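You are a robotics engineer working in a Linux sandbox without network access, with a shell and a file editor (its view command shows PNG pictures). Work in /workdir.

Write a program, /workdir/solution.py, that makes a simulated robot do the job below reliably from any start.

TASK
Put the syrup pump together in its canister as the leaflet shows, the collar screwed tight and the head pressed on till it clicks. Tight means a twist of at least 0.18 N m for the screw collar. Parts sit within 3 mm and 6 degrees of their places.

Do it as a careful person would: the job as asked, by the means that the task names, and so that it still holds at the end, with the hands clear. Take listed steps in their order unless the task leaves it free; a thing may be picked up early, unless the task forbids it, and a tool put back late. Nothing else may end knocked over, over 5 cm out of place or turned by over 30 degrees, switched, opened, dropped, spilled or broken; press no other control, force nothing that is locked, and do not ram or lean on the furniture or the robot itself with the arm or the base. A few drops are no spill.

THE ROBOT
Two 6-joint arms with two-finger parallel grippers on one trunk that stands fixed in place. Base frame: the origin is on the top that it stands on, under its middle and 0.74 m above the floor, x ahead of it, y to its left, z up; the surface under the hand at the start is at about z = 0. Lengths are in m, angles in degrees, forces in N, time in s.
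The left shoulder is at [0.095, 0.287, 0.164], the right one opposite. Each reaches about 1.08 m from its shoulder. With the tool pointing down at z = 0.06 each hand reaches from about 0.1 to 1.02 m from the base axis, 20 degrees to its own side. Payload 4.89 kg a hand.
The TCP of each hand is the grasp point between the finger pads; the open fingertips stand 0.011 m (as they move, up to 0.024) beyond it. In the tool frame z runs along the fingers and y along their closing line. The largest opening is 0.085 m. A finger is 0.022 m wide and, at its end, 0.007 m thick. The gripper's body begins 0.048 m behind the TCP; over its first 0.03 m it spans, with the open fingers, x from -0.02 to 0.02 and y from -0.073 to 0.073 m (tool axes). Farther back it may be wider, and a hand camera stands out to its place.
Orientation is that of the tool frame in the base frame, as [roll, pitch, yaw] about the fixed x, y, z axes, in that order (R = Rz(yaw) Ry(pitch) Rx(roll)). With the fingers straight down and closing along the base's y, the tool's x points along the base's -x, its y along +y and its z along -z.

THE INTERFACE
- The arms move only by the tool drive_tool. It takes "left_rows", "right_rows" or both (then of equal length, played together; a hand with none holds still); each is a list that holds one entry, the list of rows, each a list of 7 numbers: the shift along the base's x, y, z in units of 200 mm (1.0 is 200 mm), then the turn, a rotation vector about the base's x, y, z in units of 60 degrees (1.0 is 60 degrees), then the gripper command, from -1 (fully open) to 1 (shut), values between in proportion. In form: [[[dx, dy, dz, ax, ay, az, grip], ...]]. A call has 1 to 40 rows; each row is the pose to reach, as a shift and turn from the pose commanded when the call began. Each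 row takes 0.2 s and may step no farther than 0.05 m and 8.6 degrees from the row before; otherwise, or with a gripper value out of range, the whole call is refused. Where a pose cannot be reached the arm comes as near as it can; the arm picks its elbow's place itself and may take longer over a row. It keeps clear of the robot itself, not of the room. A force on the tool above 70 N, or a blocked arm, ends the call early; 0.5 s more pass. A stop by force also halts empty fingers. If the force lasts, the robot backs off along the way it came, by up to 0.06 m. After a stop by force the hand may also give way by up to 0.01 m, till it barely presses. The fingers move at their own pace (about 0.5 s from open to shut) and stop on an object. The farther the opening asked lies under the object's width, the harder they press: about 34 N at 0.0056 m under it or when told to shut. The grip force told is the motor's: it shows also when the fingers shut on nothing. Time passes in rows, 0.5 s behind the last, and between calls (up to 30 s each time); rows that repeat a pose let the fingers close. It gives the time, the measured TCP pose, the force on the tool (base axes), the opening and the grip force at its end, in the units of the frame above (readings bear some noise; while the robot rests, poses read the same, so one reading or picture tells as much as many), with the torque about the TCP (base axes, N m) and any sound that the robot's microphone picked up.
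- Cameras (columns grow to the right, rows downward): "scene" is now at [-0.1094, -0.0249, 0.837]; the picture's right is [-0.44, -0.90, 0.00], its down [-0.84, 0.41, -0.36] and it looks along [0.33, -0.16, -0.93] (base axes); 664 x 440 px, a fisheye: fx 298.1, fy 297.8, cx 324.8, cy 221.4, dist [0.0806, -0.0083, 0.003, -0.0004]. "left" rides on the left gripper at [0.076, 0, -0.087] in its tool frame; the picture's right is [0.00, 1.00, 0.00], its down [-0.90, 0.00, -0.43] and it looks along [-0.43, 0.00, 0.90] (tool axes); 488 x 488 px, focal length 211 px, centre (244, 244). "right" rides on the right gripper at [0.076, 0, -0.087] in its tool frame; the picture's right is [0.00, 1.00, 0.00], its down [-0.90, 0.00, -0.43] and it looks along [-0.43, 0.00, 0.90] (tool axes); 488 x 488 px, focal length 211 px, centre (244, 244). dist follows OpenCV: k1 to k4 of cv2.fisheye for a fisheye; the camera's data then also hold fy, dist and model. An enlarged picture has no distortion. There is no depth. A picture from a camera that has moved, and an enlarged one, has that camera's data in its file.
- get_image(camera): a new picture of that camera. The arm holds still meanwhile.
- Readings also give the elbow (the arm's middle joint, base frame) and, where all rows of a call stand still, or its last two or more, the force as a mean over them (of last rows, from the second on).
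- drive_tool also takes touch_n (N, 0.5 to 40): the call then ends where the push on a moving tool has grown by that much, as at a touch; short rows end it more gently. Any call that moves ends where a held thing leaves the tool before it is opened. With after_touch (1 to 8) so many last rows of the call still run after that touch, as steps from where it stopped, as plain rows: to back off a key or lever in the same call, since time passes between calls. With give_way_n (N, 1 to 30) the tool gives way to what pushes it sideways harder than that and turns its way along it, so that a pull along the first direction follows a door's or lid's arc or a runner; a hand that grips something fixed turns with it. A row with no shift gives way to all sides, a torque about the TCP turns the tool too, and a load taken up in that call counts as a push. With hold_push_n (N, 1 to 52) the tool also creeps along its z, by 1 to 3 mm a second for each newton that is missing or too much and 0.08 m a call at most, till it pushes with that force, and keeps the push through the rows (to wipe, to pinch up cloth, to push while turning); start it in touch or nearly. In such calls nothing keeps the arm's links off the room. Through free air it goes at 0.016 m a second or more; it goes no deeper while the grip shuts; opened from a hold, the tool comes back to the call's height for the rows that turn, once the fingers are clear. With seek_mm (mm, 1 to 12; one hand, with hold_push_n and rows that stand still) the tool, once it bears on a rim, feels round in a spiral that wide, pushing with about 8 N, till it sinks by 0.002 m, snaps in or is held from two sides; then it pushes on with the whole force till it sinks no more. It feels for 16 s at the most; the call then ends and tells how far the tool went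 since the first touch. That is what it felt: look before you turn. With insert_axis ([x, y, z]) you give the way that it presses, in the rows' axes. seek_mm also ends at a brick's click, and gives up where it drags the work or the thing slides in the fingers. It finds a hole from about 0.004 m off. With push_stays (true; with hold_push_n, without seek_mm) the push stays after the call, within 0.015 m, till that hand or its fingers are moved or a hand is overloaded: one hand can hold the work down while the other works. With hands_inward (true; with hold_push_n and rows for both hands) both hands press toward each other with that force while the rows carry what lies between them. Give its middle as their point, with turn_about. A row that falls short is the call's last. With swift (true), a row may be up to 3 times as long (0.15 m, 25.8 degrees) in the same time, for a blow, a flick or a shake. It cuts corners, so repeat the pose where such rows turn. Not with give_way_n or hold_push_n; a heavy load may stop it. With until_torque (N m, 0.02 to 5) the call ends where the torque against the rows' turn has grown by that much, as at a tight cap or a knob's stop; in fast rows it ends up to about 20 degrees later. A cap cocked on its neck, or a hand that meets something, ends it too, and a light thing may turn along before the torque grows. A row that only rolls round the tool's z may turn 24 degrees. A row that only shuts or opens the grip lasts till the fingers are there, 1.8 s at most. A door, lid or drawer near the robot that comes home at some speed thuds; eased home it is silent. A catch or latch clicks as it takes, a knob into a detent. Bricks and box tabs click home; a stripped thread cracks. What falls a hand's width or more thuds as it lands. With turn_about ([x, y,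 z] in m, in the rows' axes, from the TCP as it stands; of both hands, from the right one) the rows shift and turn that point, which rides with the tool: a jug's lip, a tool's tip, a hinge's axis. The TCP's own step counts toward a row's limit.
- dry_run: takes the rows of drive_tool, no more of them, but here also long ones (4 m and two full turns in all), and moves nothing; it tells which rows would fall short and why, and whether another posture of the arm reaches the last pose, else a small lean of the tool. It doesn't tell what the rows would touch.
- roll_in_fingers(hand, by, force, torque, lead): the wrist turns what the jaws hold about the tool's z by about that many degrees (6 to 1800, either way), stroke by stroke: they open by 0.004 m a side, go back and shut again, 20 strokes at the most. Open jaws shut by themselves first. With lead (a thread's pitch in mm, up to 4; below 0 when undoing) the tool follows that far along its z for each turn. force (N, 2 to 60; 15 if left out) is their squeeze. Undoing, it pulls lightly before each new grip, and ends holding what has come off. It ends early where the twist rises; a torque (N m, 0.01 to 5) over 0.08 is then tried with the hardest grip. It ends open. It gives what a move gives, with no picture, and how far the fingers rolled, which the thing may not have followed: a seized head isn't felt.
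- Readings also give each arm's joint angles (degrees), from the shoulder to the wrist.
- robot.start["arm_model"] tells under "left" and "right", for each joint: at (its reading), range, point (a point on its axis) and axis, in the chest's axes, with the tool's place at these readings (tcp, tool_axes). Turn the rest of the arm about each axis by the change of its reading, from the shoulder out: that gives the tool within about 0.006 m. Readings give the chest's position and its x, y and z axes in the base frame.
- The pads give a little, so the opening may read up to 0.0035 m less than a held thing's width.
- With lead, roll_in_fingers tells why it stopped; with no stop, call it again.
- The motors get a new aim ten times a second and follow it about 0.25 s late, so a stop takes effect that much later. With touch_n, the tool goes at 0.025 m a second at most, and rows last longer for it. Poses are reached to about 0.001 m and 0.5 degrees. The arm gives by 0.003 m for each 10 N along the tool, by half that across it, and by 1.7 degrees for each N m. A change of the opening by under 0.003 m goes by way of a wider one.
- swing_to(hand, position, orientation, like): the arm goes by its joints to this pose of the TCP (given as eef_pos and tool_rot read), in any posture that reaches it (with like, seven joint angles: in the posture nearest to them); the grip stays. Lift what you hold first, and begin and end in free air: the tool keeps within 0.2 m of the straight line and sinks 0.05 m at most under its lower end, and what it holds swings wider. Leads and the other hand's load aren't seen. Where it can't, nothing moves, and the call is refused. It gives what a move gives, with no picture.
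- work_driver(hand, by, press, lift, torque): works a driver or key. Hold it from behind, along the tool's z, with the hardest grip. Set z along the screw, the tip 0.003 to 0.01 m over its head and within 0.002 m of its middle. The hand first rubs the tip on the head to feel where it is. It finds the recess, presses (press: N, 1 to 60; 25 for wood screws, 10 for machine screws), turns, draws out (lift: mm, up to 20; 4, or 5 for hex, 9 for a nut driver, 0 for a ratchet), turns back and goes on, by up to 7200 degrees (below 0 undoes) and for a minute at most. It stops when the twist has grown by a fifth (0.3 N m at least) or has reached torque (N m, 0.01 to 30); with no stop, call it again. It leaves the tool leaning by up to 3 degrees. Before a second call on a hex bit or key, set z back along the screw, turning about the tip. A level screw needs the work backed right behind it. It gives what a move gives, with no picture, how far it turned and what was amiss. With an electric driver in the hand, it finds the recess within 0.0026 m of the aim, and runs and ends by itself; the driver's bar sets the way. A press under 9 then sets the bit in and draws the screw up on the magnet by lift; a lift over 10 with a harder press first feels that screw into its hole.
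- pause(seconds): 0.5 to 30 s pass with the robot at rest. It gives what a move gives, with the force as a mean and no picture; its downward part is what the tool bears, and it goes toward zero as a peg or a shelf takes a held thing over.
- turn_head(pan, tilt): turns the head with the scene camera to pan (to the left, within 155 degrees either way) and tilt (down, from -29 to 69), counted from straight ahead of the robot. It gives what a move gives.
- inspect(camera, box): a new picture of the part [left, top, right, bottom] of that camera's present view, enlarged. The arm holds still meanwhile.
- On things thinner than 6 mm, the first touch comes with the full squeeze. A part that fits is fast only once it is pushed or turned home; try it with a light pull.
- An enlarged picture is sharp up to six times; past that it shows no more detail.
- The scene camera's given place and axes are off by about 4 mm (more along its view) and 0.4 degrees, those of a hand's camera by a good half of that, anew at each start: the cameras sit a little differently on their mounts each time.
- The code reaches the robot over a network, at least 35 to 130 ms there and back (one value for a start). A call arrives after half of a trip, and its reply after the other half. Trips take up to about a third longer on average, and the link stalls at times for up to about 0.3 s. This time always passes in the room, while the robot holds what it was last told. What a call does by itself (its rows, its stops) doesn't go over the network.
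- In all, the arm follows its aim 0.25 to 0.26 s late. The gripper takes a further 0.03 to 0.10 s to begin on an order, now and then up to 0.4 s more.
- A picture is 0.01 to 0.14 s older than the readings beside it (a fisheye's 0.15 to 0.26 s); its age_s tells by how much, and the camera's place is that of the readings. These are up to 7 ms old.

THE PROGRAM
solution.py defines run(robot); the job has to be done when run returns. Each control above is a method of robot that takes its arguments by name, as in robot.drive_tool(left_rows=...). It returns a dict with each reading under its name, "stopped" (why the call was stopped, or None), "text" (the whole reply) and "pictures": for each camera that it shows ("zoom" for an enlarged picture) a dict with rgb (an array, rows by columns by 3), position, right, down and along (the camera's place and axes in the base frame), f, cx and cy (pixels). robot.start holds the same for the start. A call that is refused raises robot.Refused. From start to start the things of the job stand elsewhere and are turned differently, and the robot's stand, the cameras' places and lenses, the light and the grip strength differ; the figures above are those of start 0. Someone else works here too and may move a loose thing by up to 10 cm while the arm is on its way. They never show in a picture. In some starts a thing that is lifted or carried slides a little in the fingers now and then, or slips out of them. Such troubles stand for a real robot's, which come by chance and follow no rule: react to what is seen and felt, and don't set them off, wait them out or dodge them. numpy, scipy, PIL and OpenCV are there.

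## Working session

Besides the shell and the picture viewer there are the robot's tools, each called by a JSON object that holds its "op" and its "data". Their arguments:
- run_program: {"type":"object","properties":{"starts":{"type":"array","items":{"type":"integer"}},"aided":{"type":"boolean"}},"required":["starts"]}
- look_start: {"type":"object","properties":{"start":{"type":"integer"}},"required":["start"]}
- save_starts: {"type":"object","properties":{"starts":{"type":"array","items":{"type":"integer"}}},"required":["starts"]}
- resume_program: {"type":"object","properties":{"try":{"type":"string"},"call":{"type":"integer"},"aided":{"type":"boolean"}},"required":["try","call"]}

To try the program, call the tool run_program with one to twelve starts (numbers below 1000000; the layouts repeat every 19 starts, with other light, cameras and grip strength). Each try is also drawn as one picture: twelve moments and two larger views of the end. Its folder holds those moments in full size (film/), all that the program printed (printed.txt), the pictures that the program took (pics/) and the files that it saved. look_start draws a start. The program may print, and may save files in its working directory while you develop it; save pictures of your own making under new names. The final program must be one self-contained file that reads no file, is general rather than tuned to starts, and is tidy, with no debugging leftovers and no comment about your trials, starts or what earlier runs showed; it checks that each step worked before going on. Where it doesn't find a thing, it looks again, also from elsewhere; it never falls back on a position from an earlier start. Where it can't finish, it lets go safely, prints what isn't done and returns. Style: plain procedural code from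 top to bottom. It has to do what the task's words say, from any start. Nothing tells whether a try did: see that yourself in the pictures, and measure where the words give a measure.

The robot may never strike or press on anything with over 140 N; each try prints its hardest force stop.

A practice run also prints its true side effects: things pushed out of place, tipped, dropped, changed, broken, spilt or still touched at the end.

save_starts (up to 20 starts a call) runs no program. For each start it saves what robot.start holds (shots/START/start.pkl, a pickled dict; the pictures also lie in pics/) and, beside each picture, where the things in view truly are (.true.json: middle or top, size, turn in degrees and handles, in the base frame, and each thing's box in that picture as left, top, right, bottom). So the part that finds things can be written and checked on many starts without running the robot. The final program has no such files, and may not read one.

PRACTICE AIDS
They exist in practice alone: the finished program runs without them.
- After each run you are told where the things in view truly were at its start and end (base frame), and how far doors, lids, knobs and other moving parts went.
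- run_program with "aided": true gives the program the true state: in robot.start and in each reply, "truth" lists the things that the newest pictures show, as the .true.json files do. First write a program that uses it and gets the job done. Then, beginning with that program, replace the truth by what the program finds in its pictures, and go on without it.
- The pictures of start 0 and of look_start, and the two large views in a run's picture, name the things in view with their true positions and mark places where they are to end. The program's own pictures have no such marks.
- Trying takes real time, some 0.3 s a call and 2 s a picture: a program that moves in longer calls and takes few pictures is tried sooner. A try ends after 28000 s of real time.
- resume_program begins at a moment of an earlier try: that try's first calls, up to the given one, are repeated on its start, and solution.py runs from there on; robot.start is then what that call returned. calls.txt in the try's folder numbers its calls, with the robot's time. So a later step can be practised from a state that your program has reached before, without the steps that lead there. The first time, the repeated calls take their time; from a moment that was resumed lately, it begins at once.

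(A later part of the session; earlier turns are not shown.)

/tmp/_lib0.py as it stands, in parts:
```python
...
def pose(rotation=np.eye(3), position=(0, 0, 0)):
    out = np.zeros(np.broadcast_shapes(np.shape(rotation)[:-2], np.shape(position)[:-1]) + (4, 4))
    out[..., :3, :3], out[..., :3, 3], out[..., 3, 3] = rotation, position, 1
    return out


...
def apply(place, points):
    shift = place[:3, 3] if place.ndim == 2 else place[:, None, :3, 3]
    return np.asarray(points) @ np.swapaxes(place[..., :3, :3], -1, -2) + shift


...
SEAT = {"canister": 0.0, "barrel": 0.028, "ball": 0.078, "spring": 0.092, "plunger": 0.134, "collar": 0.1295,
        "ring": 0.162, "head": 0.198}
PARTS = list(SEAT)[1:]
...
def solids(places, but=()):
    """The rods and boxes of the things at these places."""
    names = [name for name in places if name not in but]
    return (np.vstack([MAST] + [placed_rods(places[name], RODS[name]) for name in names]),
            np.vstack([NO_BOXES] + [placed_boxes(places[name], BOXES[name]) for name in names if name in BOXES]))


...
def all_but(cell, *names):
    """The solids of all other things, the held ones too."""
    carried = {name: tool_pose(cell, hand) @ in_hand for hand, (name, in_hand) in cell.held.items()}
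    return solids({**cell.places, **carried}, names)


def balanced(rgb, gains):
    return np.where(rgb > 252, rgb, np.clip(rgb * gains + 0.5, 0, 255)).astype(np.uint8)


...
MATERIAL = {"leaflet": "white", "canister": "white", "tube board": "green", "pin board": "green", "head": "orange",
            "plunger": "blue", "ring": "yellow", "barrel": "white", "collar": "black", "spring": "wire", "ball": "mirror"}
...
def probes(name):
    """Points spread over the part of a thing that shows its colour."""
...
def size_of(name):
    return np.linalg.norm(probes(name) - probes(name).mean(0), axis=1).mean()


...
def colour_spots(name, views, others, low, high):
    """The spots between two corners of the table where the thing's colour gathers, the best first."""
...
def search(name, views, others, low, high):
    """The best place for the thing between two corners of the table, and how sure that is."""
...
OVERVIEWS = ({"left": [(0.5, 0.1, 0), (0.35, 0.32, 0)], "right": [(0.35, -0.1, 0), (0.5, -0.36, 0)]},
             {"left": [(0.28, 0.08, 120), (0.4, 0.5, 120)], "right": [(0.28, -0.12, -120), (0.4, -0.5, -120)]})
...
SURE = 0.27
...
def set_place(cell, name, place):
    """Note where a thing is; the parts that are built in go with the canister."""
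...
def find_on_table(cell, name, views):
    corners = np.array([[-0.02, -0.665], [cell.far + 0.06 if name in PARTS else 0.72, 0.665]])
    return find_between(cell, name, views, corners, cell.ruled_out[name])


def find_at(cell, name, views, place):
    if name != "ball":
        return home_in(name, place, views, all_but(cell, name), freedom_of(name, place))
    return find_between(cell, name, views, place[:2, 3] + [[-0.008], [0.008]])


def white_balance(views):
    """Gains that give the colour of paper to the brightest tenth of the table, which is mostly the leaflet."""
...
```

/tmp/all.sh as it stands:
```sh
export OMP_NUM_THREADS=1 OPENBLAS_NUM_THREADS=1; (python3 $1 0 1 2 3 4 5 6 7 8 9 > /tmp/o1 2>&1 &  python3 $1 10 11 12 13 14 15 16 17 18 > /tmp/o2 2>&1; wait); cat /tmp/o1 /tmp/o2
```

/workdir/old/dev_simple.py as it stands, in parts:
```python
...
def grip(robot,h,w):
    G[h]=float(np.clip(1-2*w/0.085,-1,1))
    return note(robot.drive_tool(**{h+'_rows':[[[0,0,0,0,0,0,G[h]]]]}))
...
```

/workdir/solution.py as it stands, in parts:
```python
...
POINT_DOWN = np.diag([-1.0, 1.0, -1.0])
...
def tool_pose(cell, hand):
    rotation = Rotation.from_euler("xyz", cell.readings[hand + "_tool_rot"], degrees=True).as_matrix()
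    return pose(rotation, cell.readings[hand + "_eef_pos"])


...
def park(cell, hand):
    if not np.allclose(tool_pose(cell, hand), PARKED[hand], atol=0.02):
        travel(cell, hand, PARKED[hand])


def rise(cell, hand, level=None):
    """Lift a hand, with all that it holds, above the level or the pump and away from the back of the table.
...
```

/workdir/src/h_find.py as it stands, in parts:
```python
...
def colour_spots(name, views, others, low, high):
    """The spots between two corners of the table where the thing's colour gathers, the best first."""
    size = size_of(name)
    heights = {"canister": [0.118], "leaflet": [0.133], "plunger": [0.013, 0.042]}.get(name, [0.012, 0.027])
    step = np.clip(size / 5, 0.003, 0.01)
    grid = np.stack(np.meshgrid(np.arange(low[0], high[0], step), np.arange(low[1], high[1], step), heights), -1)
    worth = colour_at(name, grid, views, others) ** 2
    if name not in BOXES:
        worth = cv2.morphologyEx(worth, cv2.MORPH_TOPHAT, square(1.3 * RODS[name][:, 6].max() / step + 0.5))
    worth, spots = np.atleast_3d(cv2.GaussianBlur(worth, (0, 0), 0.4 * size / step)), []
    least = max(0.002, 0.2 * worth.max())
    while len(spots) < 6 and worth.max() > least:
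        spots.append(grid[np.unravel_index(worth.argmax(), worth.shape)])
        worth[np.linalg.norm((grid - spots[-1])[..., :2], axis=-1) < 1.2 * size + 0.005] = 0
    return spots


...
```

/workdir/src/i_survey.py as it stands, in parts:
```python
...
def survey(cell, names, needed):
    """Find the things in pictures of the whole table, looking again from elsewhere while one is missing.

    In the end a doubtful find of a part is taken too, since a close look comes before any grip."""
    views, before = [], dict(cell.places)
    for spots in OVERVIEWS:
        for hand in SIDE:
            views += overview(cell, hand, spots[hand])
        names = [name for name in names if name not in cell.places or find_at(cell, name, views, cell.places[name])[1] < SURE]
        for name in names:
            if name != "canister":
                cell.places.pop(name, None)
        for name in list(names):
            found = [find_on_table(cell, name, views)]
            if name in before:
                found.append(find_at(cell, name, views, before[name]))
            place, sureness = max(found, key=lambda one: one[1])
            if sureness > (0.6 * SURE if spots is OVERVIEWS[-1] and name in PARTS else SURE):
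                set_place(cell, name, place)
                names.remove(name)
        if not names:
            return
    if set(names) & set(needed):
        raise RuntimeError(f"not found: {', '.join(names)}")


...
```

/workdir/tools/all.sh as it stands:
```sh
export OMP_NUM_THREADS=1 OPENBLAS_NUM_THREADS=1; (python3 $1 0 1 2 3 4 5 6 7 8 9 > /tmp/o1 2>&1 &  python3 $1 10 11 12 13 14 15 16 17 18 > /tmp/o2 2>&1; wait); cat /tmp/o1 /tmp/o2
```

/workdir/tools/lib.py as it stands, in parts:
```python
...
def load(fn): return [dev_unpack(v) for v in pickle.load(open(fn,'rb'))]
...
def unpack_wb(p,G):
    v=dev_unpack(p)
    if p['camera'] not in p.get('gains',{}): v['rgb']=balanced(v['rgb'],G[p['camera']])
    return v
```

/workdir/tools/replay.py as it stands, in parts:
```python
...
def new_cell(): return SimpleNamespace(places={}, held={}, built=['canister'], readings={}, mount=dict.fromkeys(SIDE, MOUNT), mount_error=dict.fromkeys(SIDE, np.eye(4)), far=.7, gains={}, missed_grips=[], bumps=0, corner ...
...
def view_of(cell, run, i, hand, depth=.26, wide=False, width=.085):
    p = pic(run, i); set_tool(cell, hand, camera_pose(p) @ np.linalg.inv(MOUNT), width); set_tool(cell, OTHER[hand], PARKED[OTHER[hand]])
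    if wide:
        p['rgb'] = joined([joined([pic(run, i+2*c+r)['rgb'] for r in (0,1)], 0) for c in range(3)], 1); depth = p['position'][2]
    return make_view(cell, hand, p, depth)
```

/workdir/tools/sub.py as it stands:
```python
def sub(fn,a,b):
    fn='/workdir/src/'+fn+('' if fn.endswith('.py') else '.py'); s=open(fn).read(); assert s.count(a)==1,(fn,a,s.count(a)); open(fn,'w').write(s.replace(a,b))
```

View /tmp/show.png

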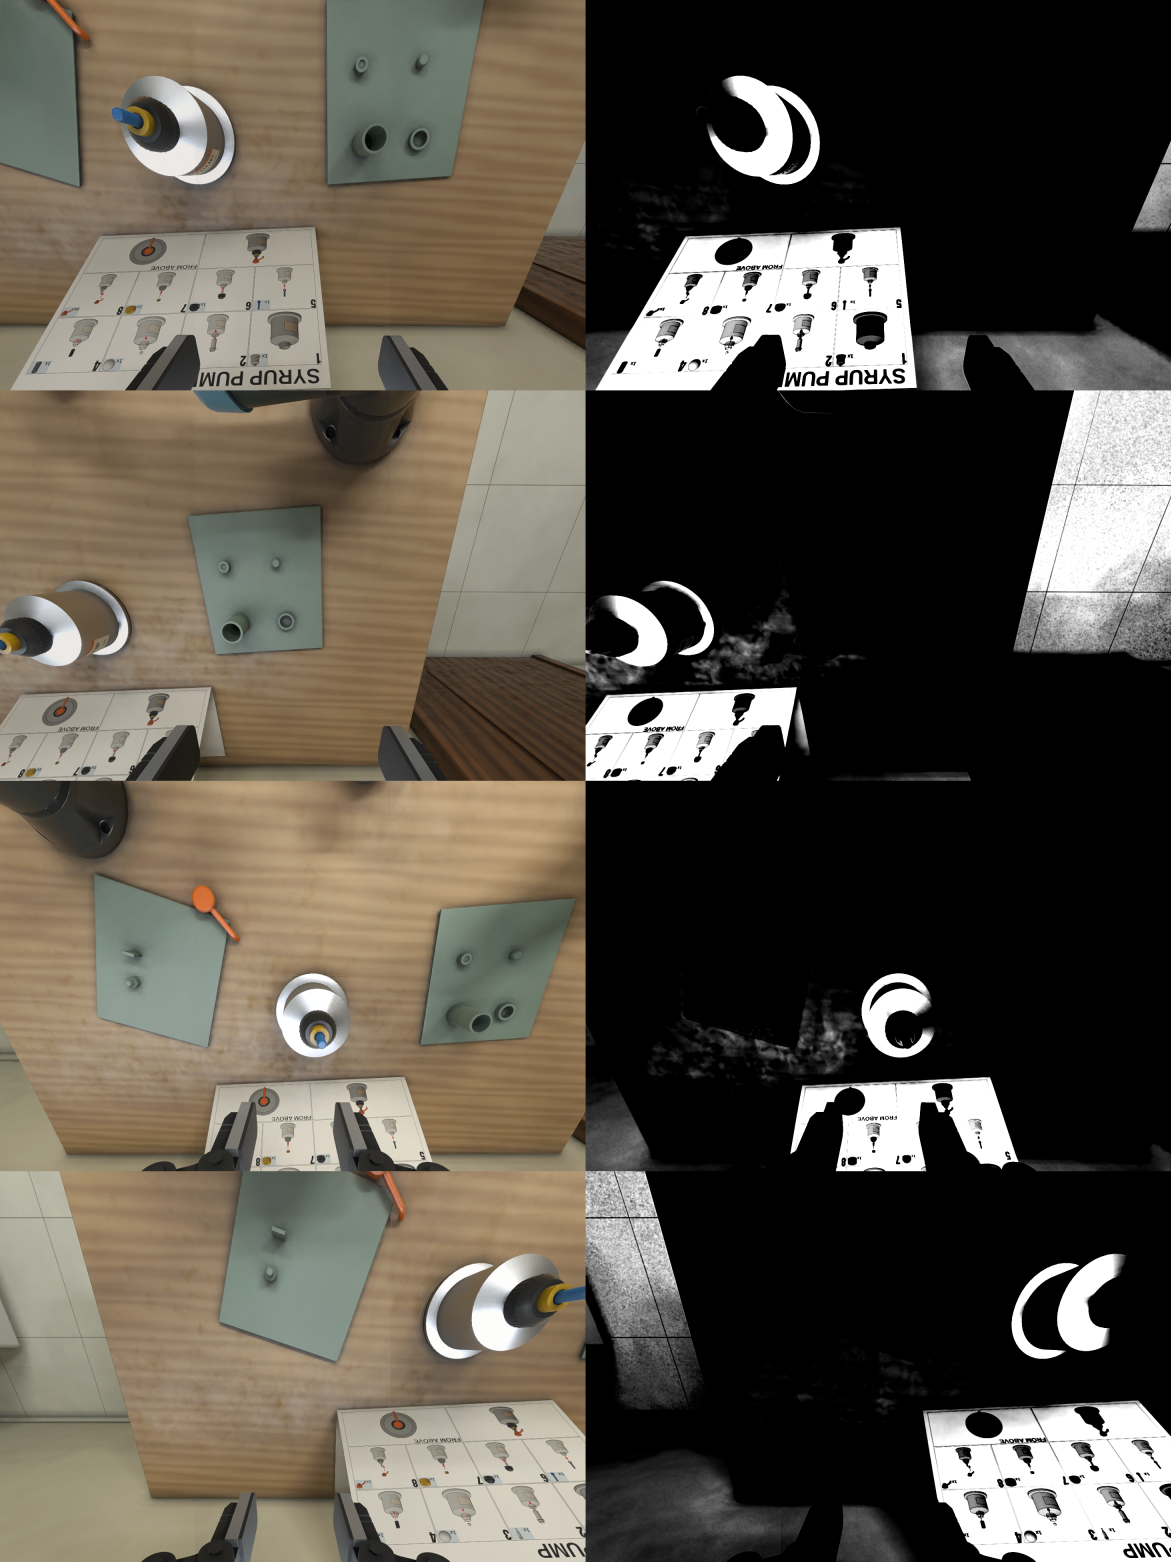

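```bash
cd /workdir && rm -f runs/055_start147/views.pkl; python3 - <<'E'
exec(open('tools/sub.py').read())
sub('h_find','''    while len(spots) < 6 and worth.max() > least:''','''    while len(spots) < (24 if name == "canister" else 6) and worth.max() > least:''')
E
cat > tools/rank.py <<'E'
# rank of the true spot + sureness for each thing in the first four wide views of un-aided runs
import sys; sys.path.insert(0,'/workdir/tools')
exec(open('/workdir/tools/replay.py').read())
for run in sys.argv[1:]:
    n=int(run.split('start')[1])%19; P=pickle.load(open(f'/workdir/tools/P{n}.pkl','rb')); cell=new_cell()
    ids=sorted(int(f[-13:-10]) for f in glob.glob(f'/workdir/runs/{run}/pics/*_zoom.json'))[:24:6]
    V=[view_of(cell,run,i,h,wide=True) for i,h in zip(ids,['left','left','right','right'])]
    for k in (0,2):
        g=white_balance(V[k:k+2])
        for v in V[k:k+2]: v['rgb']=balanced(v['rgb'],g)
    others=solids({'leaflet':P['leaflet']}); t0=time.time()
    sp=colour_spots('canister',V,others,[-.02,-.665],[.72,.665]); d=np.linalg.norm(np.array(sp)[:,:2]-P['canister'][:2,3],axis=1)
    p,s=search('canister',V,others,[-.02,-.665],[.72,.665])
    print(run,'rank',d.argmin(),'of',len(sp),round(d.min()*1000),'found',round(s,2),np.round(1000*(p-P['canister'])[:2,3]),round(time.time()-t0,1),flush=True)
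E
cat > /tmp/d3.py <<'E'
import sys; sys.path.insert(0,'/workdir/tools')
exec(open('/workdir/tools/replay.py').read())
P=pickle.load(open('/tmp/v147.pkl','rb')); G=P[-1]['gains']
V=[unpack_wb(p,G) for p in P]
for sh in ([0,0],[.03,0],[0,.05],[-.06,.03],[.07,-.07],[0,-.015]):
    cell=new_cell(); set_place(cell,'leaflet',P[-1]['places']['leaflet']); cell.built=list(SEAT)[:7]; set_place(cell,'canister',pose(position=[.374+sh[0],-.066+sh[1],0]))
    for W in (V[:4],V):
        sp=colour_spots('canister',W,all_but(cell,'canister'),[-.02,-.665],[.72,.665]); d=np.linalg.norm(np.array(sp)[:,:2]-[.374,-.066],axis=1)
        p,s=find_on_table(cell,'canister',W); p2,s2=find_at(cell,'canister',W,cell.places['canister']); print(sh,len(W),d.argmin(),len(sp),round(d.min()*1000),p[:2,3]*1000,round(s,2),'at',p2[:2,3]*1000,round(s2,2))
E
export OMP_NUM_THREADS=1 OPENBLAS_NUM_THREADS=1; (python3 /tmp/d3.py > /tmp/o1 2>&1 & timeout 550 python3 tools/rank.py $(ls runs | grep -E '^04[789]_') > /tmp/o2 2>&1; wait); cat /tmp/o1 /tmp/o2
```

```text
[0, 0] 4 3 12 18 [377.7 -66.3] 0.41 at [372.2 -68.7] 0.38
[0, 0] 8 8 17 18 [376.7 -66.3] 0.34 at [376.4 -66.2] 0.33
[0.03, 0] 4 7 12 18 [372.1 -68.9] 0.31 at [372.1 -68.9] 0.31
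[0.03, 0] 8 10 17 26 [376.9 -66.3] 0.28 at [376.9 -66.3] 0.28
[0, 0.05] 4 6 12 32 [377.7 -66.5] 0.32 at [377.5 -65.6] 0.26
[0, 0.05] 8 11 18 32 [372.3 -68.8] 0.28 at [376.7 -66.2] 0.27
[-0.06, 0.03] 4 6 12 28 [377.8 -66.7] 0.31 at [353.5 -62.1] 0.07
[-0.06, 0.03] 8 10 17 28 [377.7 -66.4] 0.32 at [363.1 -49.1] 0.09
[0.07, -0.07] 4 6 12 28 [372.1 -68.8] 0.3 at [ 463.5 -130.6] 0.05
[0.07, -0.07] 8 10 17 26 [376.8 -66.3] 0.27 at [ 426.1 -115.2] 0.05
[0, -0.015] 4 4 12 16 [377.7 -66.5] 0.38 at [377.7 -66.6] 0.37
[0, -0.015] 8 9 17 16 [377.1 -66.3] 0.33 at [377.6 -66.2] 0.37
047_start120 rank 2 of 12 24 found 0.58 [-2.  0.] 1.5
Traceback (most recent call last):
  File "/workdir/tools/rank.py", line 7, in <module>
    V=[view_of(cell,run,i,h,wide=True) for i,h in zip(ids,['left','left','right','right'])]
       ~~~~~~~^^^^^^^^^^^^^^^^^^^^^^^^
  File "<string>", line 13, in view_of
  File "<string>", line 4, in pic
FileNotFoundError: [Errno 2] No such file or directory: '/workdir/runs/047_start121/pics/008_zoom.json'
```

```bash
cd /workdir && ls runs/047_start121/pics | head -70 | grep png | tr '\n' ' '; ls runs/047_start121/pics | wc -l; ls runs/047_start120/pics | wc -l; sed -n 45,72p src/f_see.py; grep -n "^PARTS\|^BOXES" -A2 src/c_shapes.py | cut -c1-160
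```

```text
000_left.png 000_right.png 000_scene.png 007_zoom.png 009_zoom.png 010_zoom.png 011_zoom.png 012_zoom.png 013_zoom.png 015_zoom.png 016_zoom.png 017_zoom.png 018_zoom.png 019_zoom.png 020_zoom.png 024_zoom.png 025_zoom.png 026_zoom.png 027_zoom.png 028_zoom.png 029_zoom.png 032_zoom.png 033_zoom.png 034_zoom.png 035_zoom.png 036_zoom.png 037_zoom.png 040_zoom.png 042_zoom.png 045_zoom.png 048_zoom.png 052_zoom.png 056_zoom.png 059_zoom.png 062_zoom.png 358
368
def look(cell, hand, point, size):
    """An enlarged picture of that hand's camera, about this wide at the point."""
    lens = cell.robot.start["pictures"][hand]
    local = apply(np.linalg.inv(eye_pose(cell, hand, tool_pose(cell, hand))), point)
    depth, full = max(local[2], 0.02), min(lens["rgb"].shape[:2])
    side = int(np.clip(lens["f"] * size * np.linalg.norm(local) / depth ** 2, full / 6 + 1, full))
    corner = np.clip([lens["cx"], lens["cy"]] + lens["f"] * local[:2] / depth - side / 2, 0, full - side).astype(int)
    reply = call(cell, "inspect", camera=hand, box=[*corner.tolist(), *(corner + side).tolist()])
    return make_view(cell, hand, reply["pictures"]["zoom"], depth)


def joined(tiles, axis):
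    """Tiles put side by side, their exposures matched at the seams."""
    gains = [1.0]
    for a, b in zip(tiles, tiles[1:]):
        gains.append(gains[-1] * np.median((a.take(-1, axis) + 1.0) / (b.take(0, axis) + 1.0)))
    return np.concatenate([cv2.convertScaleAbs(tile, alpha=gain / np.mean(gains)) for tile, gain in zip(tiles, gains)], axis)


def look_wide(cell, hand):
    """All that a hand's camera sees past its fingers, joined from six enlarged pictures."""
    side = cell.robot.start["pictures"][hand]["rgb"].shape[1] // 3
    tiles = [[call(cell, "inspect", camera=hand, box=[x, y, x + side, y + side])["pictures"]["zoom"]
              for y in (0, side)] for x in (0, side, 2 * side)]
    rgb = joined([joined([tile["rgb"] for tile in column], 0) for column in tiles], 1)
    return make_view(cell, hand, {**tiles[0][0], "rgb": rgb}, tiles[0][0]["position"][2])


36:BOXES = {
37-    "tube board": PLATE,
38-    "pin board": np.vstack([PLATE, box([-0.021, -0.04, 0.019], [0.003, 0.01, 0.011])]),
--
46:PARTS = list(SEAT)[1:]
47-
48-
```

```bash
cd /workdir && python3 - <<'E'
exec(open('tools/sub.py').read())
sub('i_survey','spots is OVERVIEWS[-1] and name in PARTS else SURE','spots is OVERVIEWS[-1] and name in SEAT else SURE')
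sub('i_survey','In the end a doubtful find of a part is taken too, since a close look comes before any grip.','In the end a doubtful find of the canister or a part is taken too, since a close look comes before any touch.')
s=open('tools/rank.py').read()
s=s.replace("    V=[view_of(cell,run,i,h,wide=True) for i,h in zip(ids,['left','left','right','right'])]\n","    try: V=[view_of(cell,run,i,h,wide=True) for i,h in zip(ids,['left','left','right','right'])]\n    except FileNotFoundError: continue\n")
open('tools/rank.py','w').write(s)
E
export OMP_NUM_THREADS=1 OPENBLAS_NUM_THREADS=1; (timeout 550 python3 tools/rank.py $(ls runs | grep -E '^04[78]_') > /tmp/o1 2>&1 & timeout 550 python3 tools/rank.py $(ls runs | grep -E '^0(49|51)_') > /tmp/o2 2>&1; wait); cat /tmp/o1 /tmp/o2
```

```text
047_start120 rank 2 of 12 24 found 0.58 [-2.  0.] 1.5
047_start122 rank 3 of 12 18 found 0.46 [-0.  2.] 1.5
047_start124 rank 2 of 12 23 found 0.64 [ 3. -1.] 1.6
047_start125 rank 4 of 12 17 found 0.45 [-1.  0.] 1.6
047_start133 rank 3 of 12 23 found 0.47 [-0.  1.] 1.4
048_start126 rank 2 of 11 14 found 0.55 [-1.  6.] 1.5
048_start127 rank 2 of 11 26 found 0.52 [ 0. -1.] 1.5
048_start129 rank 1 of 9 18 found 0.46 [-2. -1.] 1.5
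048_start131 rank 1 of 9 16 found 0.46 [-3.  0.] 1.5
048_start132 rank 3 of 13 16 found 0.49 [-4. -1.] 1.6
049_start134 rank 3 of 9 17 found 0.51 [-2.  1.] 1.4
049_start135 rank 3 of 10 21 found 0.59 [ 2. -2.] 1.3
049_start136 rank 2 of 11 19 found 0.65 [-1.  0.] 1.4
049_start137 rank 4 of 10 25 found 0.49 [3. 1.] 1.5
049_start138 rank 3 of 9 17 found 0.47 [1. 1.] 1.3
049_start139 rank 3 of 11 14 found 0.54 [-0. -0.] 1.4
049_start140 rank 3 of 11 20 found 0.46 [-2.  2.] 1.5
049_start141 rank 3 of 13 18 found 0.5 [-5. -1.] 1.5
049_start142 rank 3 of 9 12 found 0.49 [-2.  2.] 1.4
051_start144 rank 2 of 12 17 found 0.44 [2. 3.] 1.5
051_start145 rank 2 of 12 16 found 0.57 [-2. -0.] 1.5
051_start146 rank 3 of 9 23 found 0.49 [2. 0.] 1.3
051_start147 rank 3 of 10 18 found 0.41 [-2. -2.] 1.3
051_start149 rank 2 of 11 11 found 0.41 [-3. -1.] 1.4
```

```bash
cd /workdir && python3 - <<'E'
s=open('tools/rank.py').read()
i=s.index("    others=solids")
s=s[:i]+'''    out=[]; known={}
    for name in list(MATERIAL)[:-1]:
        if name not in P: continue
        sp=colour_spots(name,V,solids(known),[-.02,-.665],[.72,.665]); c=apply(P[name],probes(name).mean(0)); known[name]=P[name]
        d=np.linalg.norm(np.array(sp).reshape(-1,3)[:,:2]-c[:2],axis=1); ok=np.where(d<.7*size_of(name)+.012)[0]
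        out.append(f'{name[:4]} {ok[0] if len(ok) else "-"}/{len(sp)}')
    print(run,*out,flush=True)
'''
open('tools/rank2.py','w').write(s)
E
export OMP_NUM_THREADS=1 OPENBLAS_NUM_THREADS=1; (timeout 550 python3 tools/rank2.py $(ls runs | grep -E '^04[78]_') > /tmp/o1 2>&1 & timeout 550 python3 tools/rank2.py $(ls runs | grep -E '^0(49|51)_') > /tmp/o2 2>&1; wait); cat /tmp/o1 /tmp/o2; df -h /workdir | tail -1
```

```text
047_start120 leaf 0/6 cani 2/12 tube 0/6 pin  0/6 head 0/2 plun 0/2 ring 0/3 barr 0/6 coll 1/6 spri 0/6
047_start122 leaf 0/6 cani 3/12 tube 0/6 pin  0/5 head 0/3 plun 0/1 ring 0/2 barr 0/6 coll 0/6 spri 0/6
047_start124 leaf 0/6 cani 2/12 tube 0/6 pin  0/5 head 0/2 plun 0/1 ring 0/2 barr 0/6 coll 0/6 spri 0/6
047_start125 leaf 0/6 cani 4/12 tube 0/6 pin  0/6 head 0/5 plun 0/3 ring 0/2 barr 0/6 coll 0/6 spri 0/5
047_start133 leaf 1/6 cani 3/12 tube 0/6 pin  0/6 head 0/2 plun 0/2 ring 0/3 barr 0/6 coll 0/6 spri 0/6
048_start126 leaf 0/6 cani 2/11 tube 0/6 pin  0/4 head 0/2 plun 0/1 ring 0/2 barr 0/6 coll 0/6 spri 0/6
048_start127 leaf 0/6 cani 2/11 tube 0/6 pin  0/5 head 0/2 plun 0/1 ring 0/2 barr 4/6 coll 0/6 spri 0/6
048_start129 leaf 0/6 cani 1/9 tube 0/6 pin  0/5 head 0/2 plun 0/1 ring 0/2 barr 1/6 coll 0/6 spri 0/6
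048_start131 leaf 0/6 cani 1/9 tube 0/6 pin  0/5 head 0/2 plun 0/1 ring 0/3 barr 0/6 coll 0/6 spri 0/6
048_start132 leaf 0/6 cani 3/13 tube 0/6 pin  0/4 head 0/2 plun 0/1 ring 0/3 barr 0/6 coll 0/6 spri 1/6
049_start134 leaf 0/6 cani 3/9 tube 0/6 pin  0/5 head 0/2 plun 0/2 ring 0/4 barr 0/6 coll 0/6 spri 0/6
049_start135 leaf 0/6 cani 3/10 tube 0/6 pin  0/5 head 0/2 plun 0/1 ring 0/3 barr 0/6 coll 0/6 spri 0/6
049_start136 leaf 1/6 cani 2/11 tube 0/6 pin  0/5 head 0/2 plun 0/1 ring 0/3 barr 0/6 coll 0/6 spri 0/6
049_start137 leaf 0/6 cani 4/10 tube 0/6 pin  0/5 head 0/2 plun 0/1 ring 0/2 barr 0/6 coll 0/6 spri 0/6
049_start138 leaf 0/6 cani 3/9 tube 0/6 pin  0/5 head 0/2 plun 0/1 ring 0/3 barr 0/6 coll 0/6 spri 0/6
049_start139 leaf 0/6 cani 3/11 tube 1/6 pin  0/5 head 0/2 plun 0/3 ring 0/2 barr 0/6 coll 0/6 spri 1/6
049_start140 leaf 0/6 cani 3/11 tube 0/6 pin  0/5 head 0/2 plun 0/1 ring 0/3 barr -/6 coll 0/6 spri 0/6
049_start141 leaf 0/6 cani 3/13 tube 1/6 pin  0/5 head 0/2 plun 0/1 ring 0/3 barr 0/6 coll 0/6 spri 0/6
049_start142 leaf 0/6 cani 3/9 tube 0/6 pin  0/4 head 0/2 plun 0/1 ring 0/2 barr 0/6 coll 0/5 spri 0/6
051_start144 leaf 0/6 cani 2/12 tube 0/6 pin  0/4 head 0/2 plun 0/2 ring 0/3 barr 0/6 coll 0/6 spri 0/5
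051_start145 leaf 0/6 cani 2/12 tube 0/6 pin  0/4 head 0/2 plun 0/1 ring 0/2 barr 0/6 coll 0/6 spri 0/6
051_start146 leaf 0/6 cani 3/9 tube 0/6 pin  0/5 head 0/2 plun 0/1 ring 0/2 barr 0/6 coll 0/6 spri 0/6
051_start147 leaf 0/6 cani 3/10 tube 0/6 pin  0/5 head 0/3 plun 0/1 ring 0/3 barr 0/6 coll 0/6 spri 0/6
051_start149 leaf 0/6 cani 2/11 tube 0/6 pin  0/4 head 0/2 plun 0/1 ring 0/2 barr 0/6 coll 0/6 spri 0/6
/dev/vda        252G   14G   68G  17% /
```

```bash
cd /workdir && python3 - <<'E'
exec(open('tools/sub.py').read())
sub('h_find','''    while len(spots) < (24 if name == "canister" else 6) and worth.max() > least:''','''    while len(spots) < (24 if name in ("canister", "barrel") else 6) and worth.max() > least:''')
sub('h_find','''where the thing's colour gathers, the best first."""''','''where the thing's colour gathers, the best first.

    Walls, floor and paper are white too, so more spots are given for the canister and the barrel."""''')
s=open('tools/rank.py').read()
i=s.index("    others=solids")
s=s[:i]+'''    name='barrel'; others=solids({k:P[k] for k in list(MATERIAL)[:7] if k in P}); t0=time.time()
    sp=colour_spots(name,V,others,[-.02,-.665],[.72,.665]); d=np.linalg.norm(np.array(sp)[:,:2]-apply(P[name],probes(name).mean(0))[:2],axis=1)
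    p,s=search(name,V,others,[-.02,-.665],[.72,.665])
    print(run,'rank',d.argmin(),'of',len(sp),round(d.min()*1000),'found',round(s,2),np.round(1000*(p-P[name])[:2,3]),round(time.time()-t0,1),flush=True)
'''
open('tools/rank3.py','w').write(s)
E
export OMP_NUM_THREADS=1 OPENBLAS_NUM_THREADS=1; (timeout 550 python3 tools/rank3.py $(ls runs | grep -E '^04[78]_') > /tmp/o1 2>&1 & timeout 550 python3 tools/rank3.py $(ls runs | grep -E '^0(49|51)_') > /tmp/o2 2>&1; wait); cat /tmp/o1 /tmp/o2
```

```text
047_start120 rank 0 of 24 7 found 0.53 [-3.  1.] 24.3
047_start122 rank 0 of 23 6 found 0.42 [-1.  0.] 21.1
047_start124 rank 0 of 24 10 found 0.61 [ 4. -0.] 23.0
047_start125 rank 0 of 20 3 found 0.5 [-1.  2.] 17.7
047_start133 rank 0 of 15 8 found 0.47 [0. 0.] 11.8
048_start126 rank 0 of 24 9 found 0.62 [-1.  5.] 21.4
048_start127 rank 14 of 24 27 found 0.5 [-1. -1.] 20.1
048_start129 rank 1 of 24 6 found 0.37 [-1. -1.] 21.3
048_start131 rank 0 of 24 7 found 0.5 [-3.  1.] 21.4
048_start132 rank 0 of 24 7 found 0.5 [-5. -2.] 24.3
049_start134 rank 0 of 24 20 found 0.49 [-2.  0.] 23.4
049_start135 rank 0 of 22 4 found 0.47 [ 1. -1.] 18.6
049_start136 rank 0 of 15 7 found 0.55 [ 0. -1.] 12.5
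049_start137 rank 0 of 20 2 found 0.52 [1. 2.] 16.9
049_start138 rank 0 of 19 9 found 0.36 [-0.  1.] 17.1
049_start139 rank 0 of 21 6 found 0.65 [-1. -1.] 17.8
049_start140 rank 16 of 24 18 found 0.32 [ -4. 280.] 22.9
049_start141 rank 0 of 24 11 found 0.46 [-5. -1.] 20.7
049_start142 rank 0 of 24 2 found 0.44 [-3.  1.] 20.3
051_start144 rank 0 of 24 9 found 0.55 [2. 3.] 21.8
051_start145 rank 0 of 24 9 found 0.57 [-2. -1.] 23.3
051_start146 rank 0 of 24 20 found 0.52 [ 2. -0.] 19.8
051_start147 rank 0 of 22 3 found 0.47 [-0. -2.] 20.4
051_start149 rank 0 of 24 3 found 0.52 [-1.  1.] 20.5
```

```bash
cd /workdir && python3 - <<'E'
exec(open('tools/sub.py').read())
sub('h_find','''(24 if name in ("canister", "barrel") else 6)''','''(24 if name == "canister" else 6)''')
sub('h_find','''    Walls, floor and paper are white too, so more spots are given for the canister and the barrel."""''','''    Walls, floor and paper can outshine the canister's narrow rims, so more spots are given for it."""''')
E
python3 tools/rank3.py 049_start140 048_start127; cat src/[a-z]_*.py > solution.py && python3 -m py_compile solution.py && cp solution.py old/solution_v6.py; diff old/solution_v5.py solution.py
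```

```text
049_start140 rank 1 of 6 303 found 0.25 [ 71. 255.] 7.9
048_start127 rank 4 of 6 27 found 0.5 [-1. -1.] 6.7
408a409
>     """An arm as an obstacle to the other one; the robot keeps a wider berth round the upper arm and the elbow."""
409a411,412
>     for link in links[2:4]:
>         link[..., 3] += 0.02
497,498c500,501
< def drive(cell, hand, poses, **options):
<     """One call of drive_tool through these poses; the grip stays as last asked."""
---
> def rows_for(cell, hand, poses):
>     """The rows that lead through these poses, as an argument of a call; the grip stays as last asked."""
502c505,509
<     reply = call(cell, "drive_tool", **{hand + "_rows": [rows.tolist()]}, **options)
---
>     return {hand + "_rows": [rows.tolist()]}
> 
> 
> def drive(cell, hand, poses, **options):
>     reply = call(cell, "drive_tool", **rows_for(cell, hand, poses), **options)
957c964,966
<     """The spots between two corners of the table where the thing's colour gathers, the best first."""
---
>     """The spots between two corners of the table where the thing's colour gathers, the best first.
> 
>     Walls, floor and paper can outshine the canister's narrow rims, so more spots are given for it."""
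967c976
<     while len(spots) < 6 and worth.max() > least:
---
>     while len(spots) < (24 if name == "canister" else 6) and worth.max() > least:
1069,1070c1078,1087
< def rise(cell, hand, level=None):
<     """Lift a hand, with all that it holds, above the level or the pump and away from the back of the table.
---
> def back_out(cell, hand):
>     """Free a hand that has come up against the robot's own limits: back along its fingers, or else by the freest way."""
>     now, at_hand, other = tool_pose(cell, hand), hand_and_load(cell, hand), other_arm(cell, hand)
>     headings = unit([-now[:3, 2], *filter(any, product((-1, 0, 1), repeat=3))])
>     ways = [shifted(now, np.outer([0.02, 0.04, 0.06, 0.08], heading)) for heading in headings]
>     gaps = np.array([free_gap(cell, hand, joints_for(hand, way), at_hand, other) for way in ways])
>     for k in [0, *np.argsort(-gaps)]:
>         if gaps[k] > 0 and "fall short" not in call(cell, "dry_run", **rows_for(cell, hand, ways[k]))["text"]:
>             glide(cell, hand, ways[k][-1], 0.005, touch_n=5)
>             return
1072c1089,1091
<     A hand that has come up against the robot's own limits first backs out along its fingers."""
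---
> 
> def rise(cell, hand, level=None):
>     """Lift a hand, with all that it holds, above the level or the pump and away from the back of the table."""
1075c1094
<         glide(cell, hand, backed(tool_pose(cell, hand), 2 * STANDOFF), 0.005, touch_n=5)
---
>         back_out(cell, hand)
1150c1169
<     In the end a doubtful find of a part is taken too, since a close look comes before any grip."""
---
>     In the end a doubtful find of the canister or a part is taken too, since a close look comes before any touch."""
1164c1183
<             if sureness > (0.6 * SURE if spots is OVERVIEWS[-1] and name in PARTS else SURE):
---
>             if sureness > (0.6 * SURE if spots is OVERVIEWS[-1] and name in SEAT else SURE):
```

```bash
cd /workdir && tail -22 runs/045_start113/calls.txt | tr '\n' ';'; timeout 560 bash tools/all.sh tools/plan.py | cut -c1-250
```

```text
415 887.5 s inspect;416 889.3 s inspect;417 897.3 s drive_tool;418 901.0 s drive_tool;419 901.0 s inspect;420 905.0 s drive_tool;421 905.8 s drive_tool;422 906.7 s drive_tool;423 907.9 s drive_tool;424 909.5 s pause;425 910.3 s drive_tool;426 911.8 s pause;427 912.6 s drive_tool;428 914.2 s pause;429 915.0 s drive_tool;430 916.6 s pause;431 917.4 s drive_tool;432 919.0 s pause;433 919.8 s drive_tool;434 921.4 s pause;435 922.2 s drive_tool;436 923.0 s drive_tool;0 bar l t-75 l11 g6.7 a70  | bal l t0 l0 g5.3 a71  | spr l t15 l16 g25.6 a43  | plu l t90 l5 g1.9 a62  | col r t0 l0 g7.9 a54  | rin r t0 l1 g3.0 a67  | hea r t0 l1 g6.8 a82  44
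1 bar l t-75 l11 g8.1 a82  | bal l t0 l0 g5.0 a82  | spr l t0 l1 g28.9 a82  | plu l t105 l10 g3.8 a39 NOINS | HO z[-0.5 -0.5 -0.7] t0 | col r t-15 l15 g5.6 a44  | rin r t0 l3 g4.5 a46  | hea r t0 l1 g13.6 a82  54
2 bar l t90 l3 g10.5 a82  | bal l t0 l0 g5.0 a82  | spr l t15 l16 g26.8 a31  | plu l t0 l0 g55.0 a82  | col r t0 l0 g7.8 a82  | rin r t15 l16 g5.1 a47  | hea r t-15 l15 g12.1 a82  45
3 bar l t-75 l16 g3.5 a82  | bal l t0 l0 g5.0 a50  | spr l t0 l2 g26.5 a82  | plu l t0 l0 g47.5 a82  | col r t-15 l15 g6.3 a67  | rin r t0 l0 g6.6 a82  | hea r t0 l15 g14.3 a82  38
4 bar l t-75 l3 g7.5 a80  | bal l t0 l0 g5.5 a55  | spr l t0 l1 g22.5 a82  | plu l t0 l0 g52.8 a82  | col r t0 l1 g7.8 a64  | rin r t0 l0 g6.9 a65  | hea r t0 l1 g13.5 a82  37
5 bar l t-75 l10 g9.3 a57  | bal l t15 l15 g4.8 a66  | spr l t15 l16 g11.8 a60  | plu l t0 l1 g36.0 a57  | col r t0 l0 g8.1 a82  | rin r t0 l1 g4.6 a82  | hea r t0 l1 g14.5 a58  38
6 bar l t90 l5 g7.8 a73  | bal l t0 l0 g5.4 a29  | spr l t0 l3 g13.9 a82  | plu l t0 l1 g45.8 a82  | col r t0 l0 g8.0 a82  | rin r t0 l1 g4.5 a82  | hea r t0 l0 g14.2 a46  39
7 bar l t-75 l11 g7.9 a55  | bal l t0 l0 g5.3 a82  | spr l t0 l1 g26.0 a82  | plu l t0 l0 g27.8 a82  | col r t0 l1 g6.7 a82  | rin l t0 l0 g4.0 a78  | hea r t-15 l15 g8.1 a77  39
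8 bar l t-75 l16 g8.7 a59  | bal l t0 l0 g5.5 a49  | spr l t15 l17 g25.6 a39  | plu l t0 l0 g43.4 a21  | col r t-30 l30 g6.9 a40  | rin r t-15 l15 g5.9 a82  | hea r t0 l1 g13.4 a82  39
9 bar l t-75 l11 g8.1 a70  | bal l t0 l0 g4.6 a82  | spr l t0 l2 g27.0 a82  | plu l t0 l0 g46.3 a82  | col r t0 l1 g6.4 a82  | rin r t0 l1 g4.2 a82  | hea r t0 l12 g13.9 a82  37
10 bar r t-75 l10 g7.1 a82  | bal l t0 l0 g5.1 a77  | spr l t0 l2 g27.8 a82  | plu l t0 l0 g56.2 a82  | col r t-30 l30 g7.0 a46  | rin r t0 l1 g6.5 a40  | hea r t-165 l15 g16.7 a80 NOINS | HO z[ 0.2  0.9 -0.5] t-15 69
11 bar l t-75 l11 g8.0 a82  | bal l t0 l0 g5.4 a82  | spr l t0 l1 g29.1 a82  | plu l t105 l10 g2.9 a44 NOINS | HO z[-0.5 -0.5 -0.7] t0 | col r t0 l1 g7.2 a82  | rin r t0 l1 g4.0 a59  | hea r t-15 l16 g12.0 a39  49
12 bar l t90 l4 g9.5 a67  | bal l t0 l0 g4.8 a82  | spr l t0 l2 g17.0 a82  | plu l t0 l0 g54.4 a82  | col r t45 l33 g4.6 a50  | rin r t0 l1 g4.4 a82  | hea r t0 l10 g15.1 a78  39
13 bar l t-75 l15 g3.7 a64  | bal l t0 l0 g5.3 a82  | spr l t0 l1 g28.5 a82  | plu l t0 l0 g55.3 a82  | col r t0 l0 g7.8 a82  | rin r t0 l0 g3.8 a82  | hea r t15 l15 g11.0 a45  36
14 bar l t-75 l10 g7.1 a58  | bal l t0 l0 g4.9 a77  | spr l t0 l1 g27.9 a79  | plu l t0 l0 g54.6 a82  | col r t0 l1 g7.2 a43  | rin r t0 l0 g5.8 a65  | hea r t-15 l15 g4.4 a64  33
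15 bar l t120 l29 g4.2 a36 NOINS | HO z[ 0.8 -0.3 -0.5] t-75 | bal l t0 l0 g5.2 a81  | spr l t0 l1 g28.6 a49  | plu l t0 l0 g51.0 a71  | col r t0 l13 g8.3 a82  | rin l t0 l0 g3.9 a65  | hea r t30 l26 g4.0 a41  39
16 bar l t-75 l16 g3.9 a82  | bal l t0 l0 g3.5 a82  | spr r t0 l1 g26.3 a82  | plu l t0 l0 g32.1 a82  | col r t15 l14 g8.2 a25  | rin r t0 l1 g3.4 a77  | hea r t15 l15 g10.8 a39  38
17 bar l t-75 l10 g6.0 a78  | bal l t0 l0 g5.1 a82  | spr l t0 l8 g19.3 a82  | plu l t0 l1 g45.9 a82  | col r t0 l0 g6.9 a80  | rin r t0 l1 g3.2 a63  | hea r t0 l1 g14.0 a82  36
18 bar l t-75 l10 g7.2 a82  | bal l t0 l0 g5.3 a82  | spr l t0 l1 g27.1 a82  | plu l t0 l0 g11.0 a82  | col r t0 l1 g6.8 a74  | rin r t-15 l15 g6.2 a46  | hea r t0 l1 g13.2 a80  38
```

```bash
cd /workdir && cat > src/dev_t.py <<'E'

def run(robot):
    np.set_printoptions(precision=3, suppress=True)
    cell = SimpleNamespace(robot=robot, readings=dict(robot.start), places={}, held={}, far=.69, farthest_part=0, asked={"left": robot.start["left_width"], "right": 0}, cornered={"right"}, bumps=0, built=list(SEAT)[:6])
    set_place(cell, "canister", pose(position=[.246, -.057, 0]))
    cell.held["right"] = ("ring", pose(POINT_DOWN, [0, 0, .026])); cell.held_width = {"right": robot.start["right_width"]}
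    print(robot.start["text"].split("right_eef_pos")[1][:600])
    rise(cell, "right", .25); print(tool_pose(cell, "right")[:3, 3]); park(cell, "right"); print("parked", cell.readings["right_width"])
E
cat src/[a-z]_*.py src/dev_t.py > solution.py
```

```text
(no output)
```

{"op": "resume_program", "data": {"try": "045_start113", "call": 423}}

```text
start 113: the program ran to its end; ended at 920 s after 9 calls; force stops 0; side effects: pump ring is still touched; picture: runs/056_start113/film.png
truly, at the start (base frame, m): syrup canister middle [0.246, -0.057, 0.072], turned 129.0 degrees; pump barrel middle [0.548, 0.341, 0.015], turned 33.0 degrees; steel spring middle [0.442, 0.027, 0.021], turned -47.0 degrees; pump plunger middle [0.458, 0.183, 0.046], turned -77.0 degrees; portion ring middle [0.207, -0.301, 0.015], turned 89.0 degrees; screw collar middle [0.397, -0.105, 0.017], turned 32.0 degrees; pump head middle [0.34, -0.274, 0.023], turned -164.0 degrees; leaflet middle [0.613, -0.018, 0.133], turned -86.0 degrees; parts board middle [0.322, -0.297, 0.017], turned -84.0 degrees; parts board middle [0.36, 0.238, 0.042], turned -91.0 degrees
truly, at the end (base frame, m): syrup canister middle [0.246, -0.058, 0.072], turned 128.0 degrees; pump barrel middle [0.246, -0.057, 0.093], turned -42.0 degrees; steel spring middle [0.246, -0.058, 0.113], turned -39.0 degrees; pump plunger middle [0.246, -0.057, 0.172], turned -103.0 degrees; portion ring middle [0.418, -0.55, 0.396], turned 90.0 degrees; screw collar middle [0.246, -0.058, 0.146], turned -48.0 degrees; pump head middle [0.34, -0.274, 0.023], turned -164.0 degrees
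: [0.1007, -0.5388, 0.0333]
right_tool_rot: [179.9, -45.2, 133.9]
right_force: [0.7, 0.6, -0.3]
right_ft_torque: [0.02, 0.01, 0.0]
right_width: 0.0241
right_gripper_force: 24.0
right_joint angles: [-84.1, -6.2, 0.0, 151.1, 106.3, 115.9, -28.8]
right_elbow: [0.0615, -0.3741, 0.5883]
right hand out of reach, approached as far as the arm can: row 3 (row 3: the arm would meet the robot's body; short by 0.009 m and 0.0 degrees)
right joints allow a turn about the tool's z of: [50.0, 0.0]
chest position: [0.0001, -0.0002, 0.1639]
chest axes: [[1.0, 0.0, 0.0], [0.0, 1.0, 0.0], [0.0, 0.0, 1.0]]
head p
[ 0.147 -0.585  0.32 ]
parked 0.0241
```

```bash
cd /workdir && cat src/[a-z]_*.py > solution.py && diff solution.py old/solution_v6.py && echo clean
```

```text
clean
```

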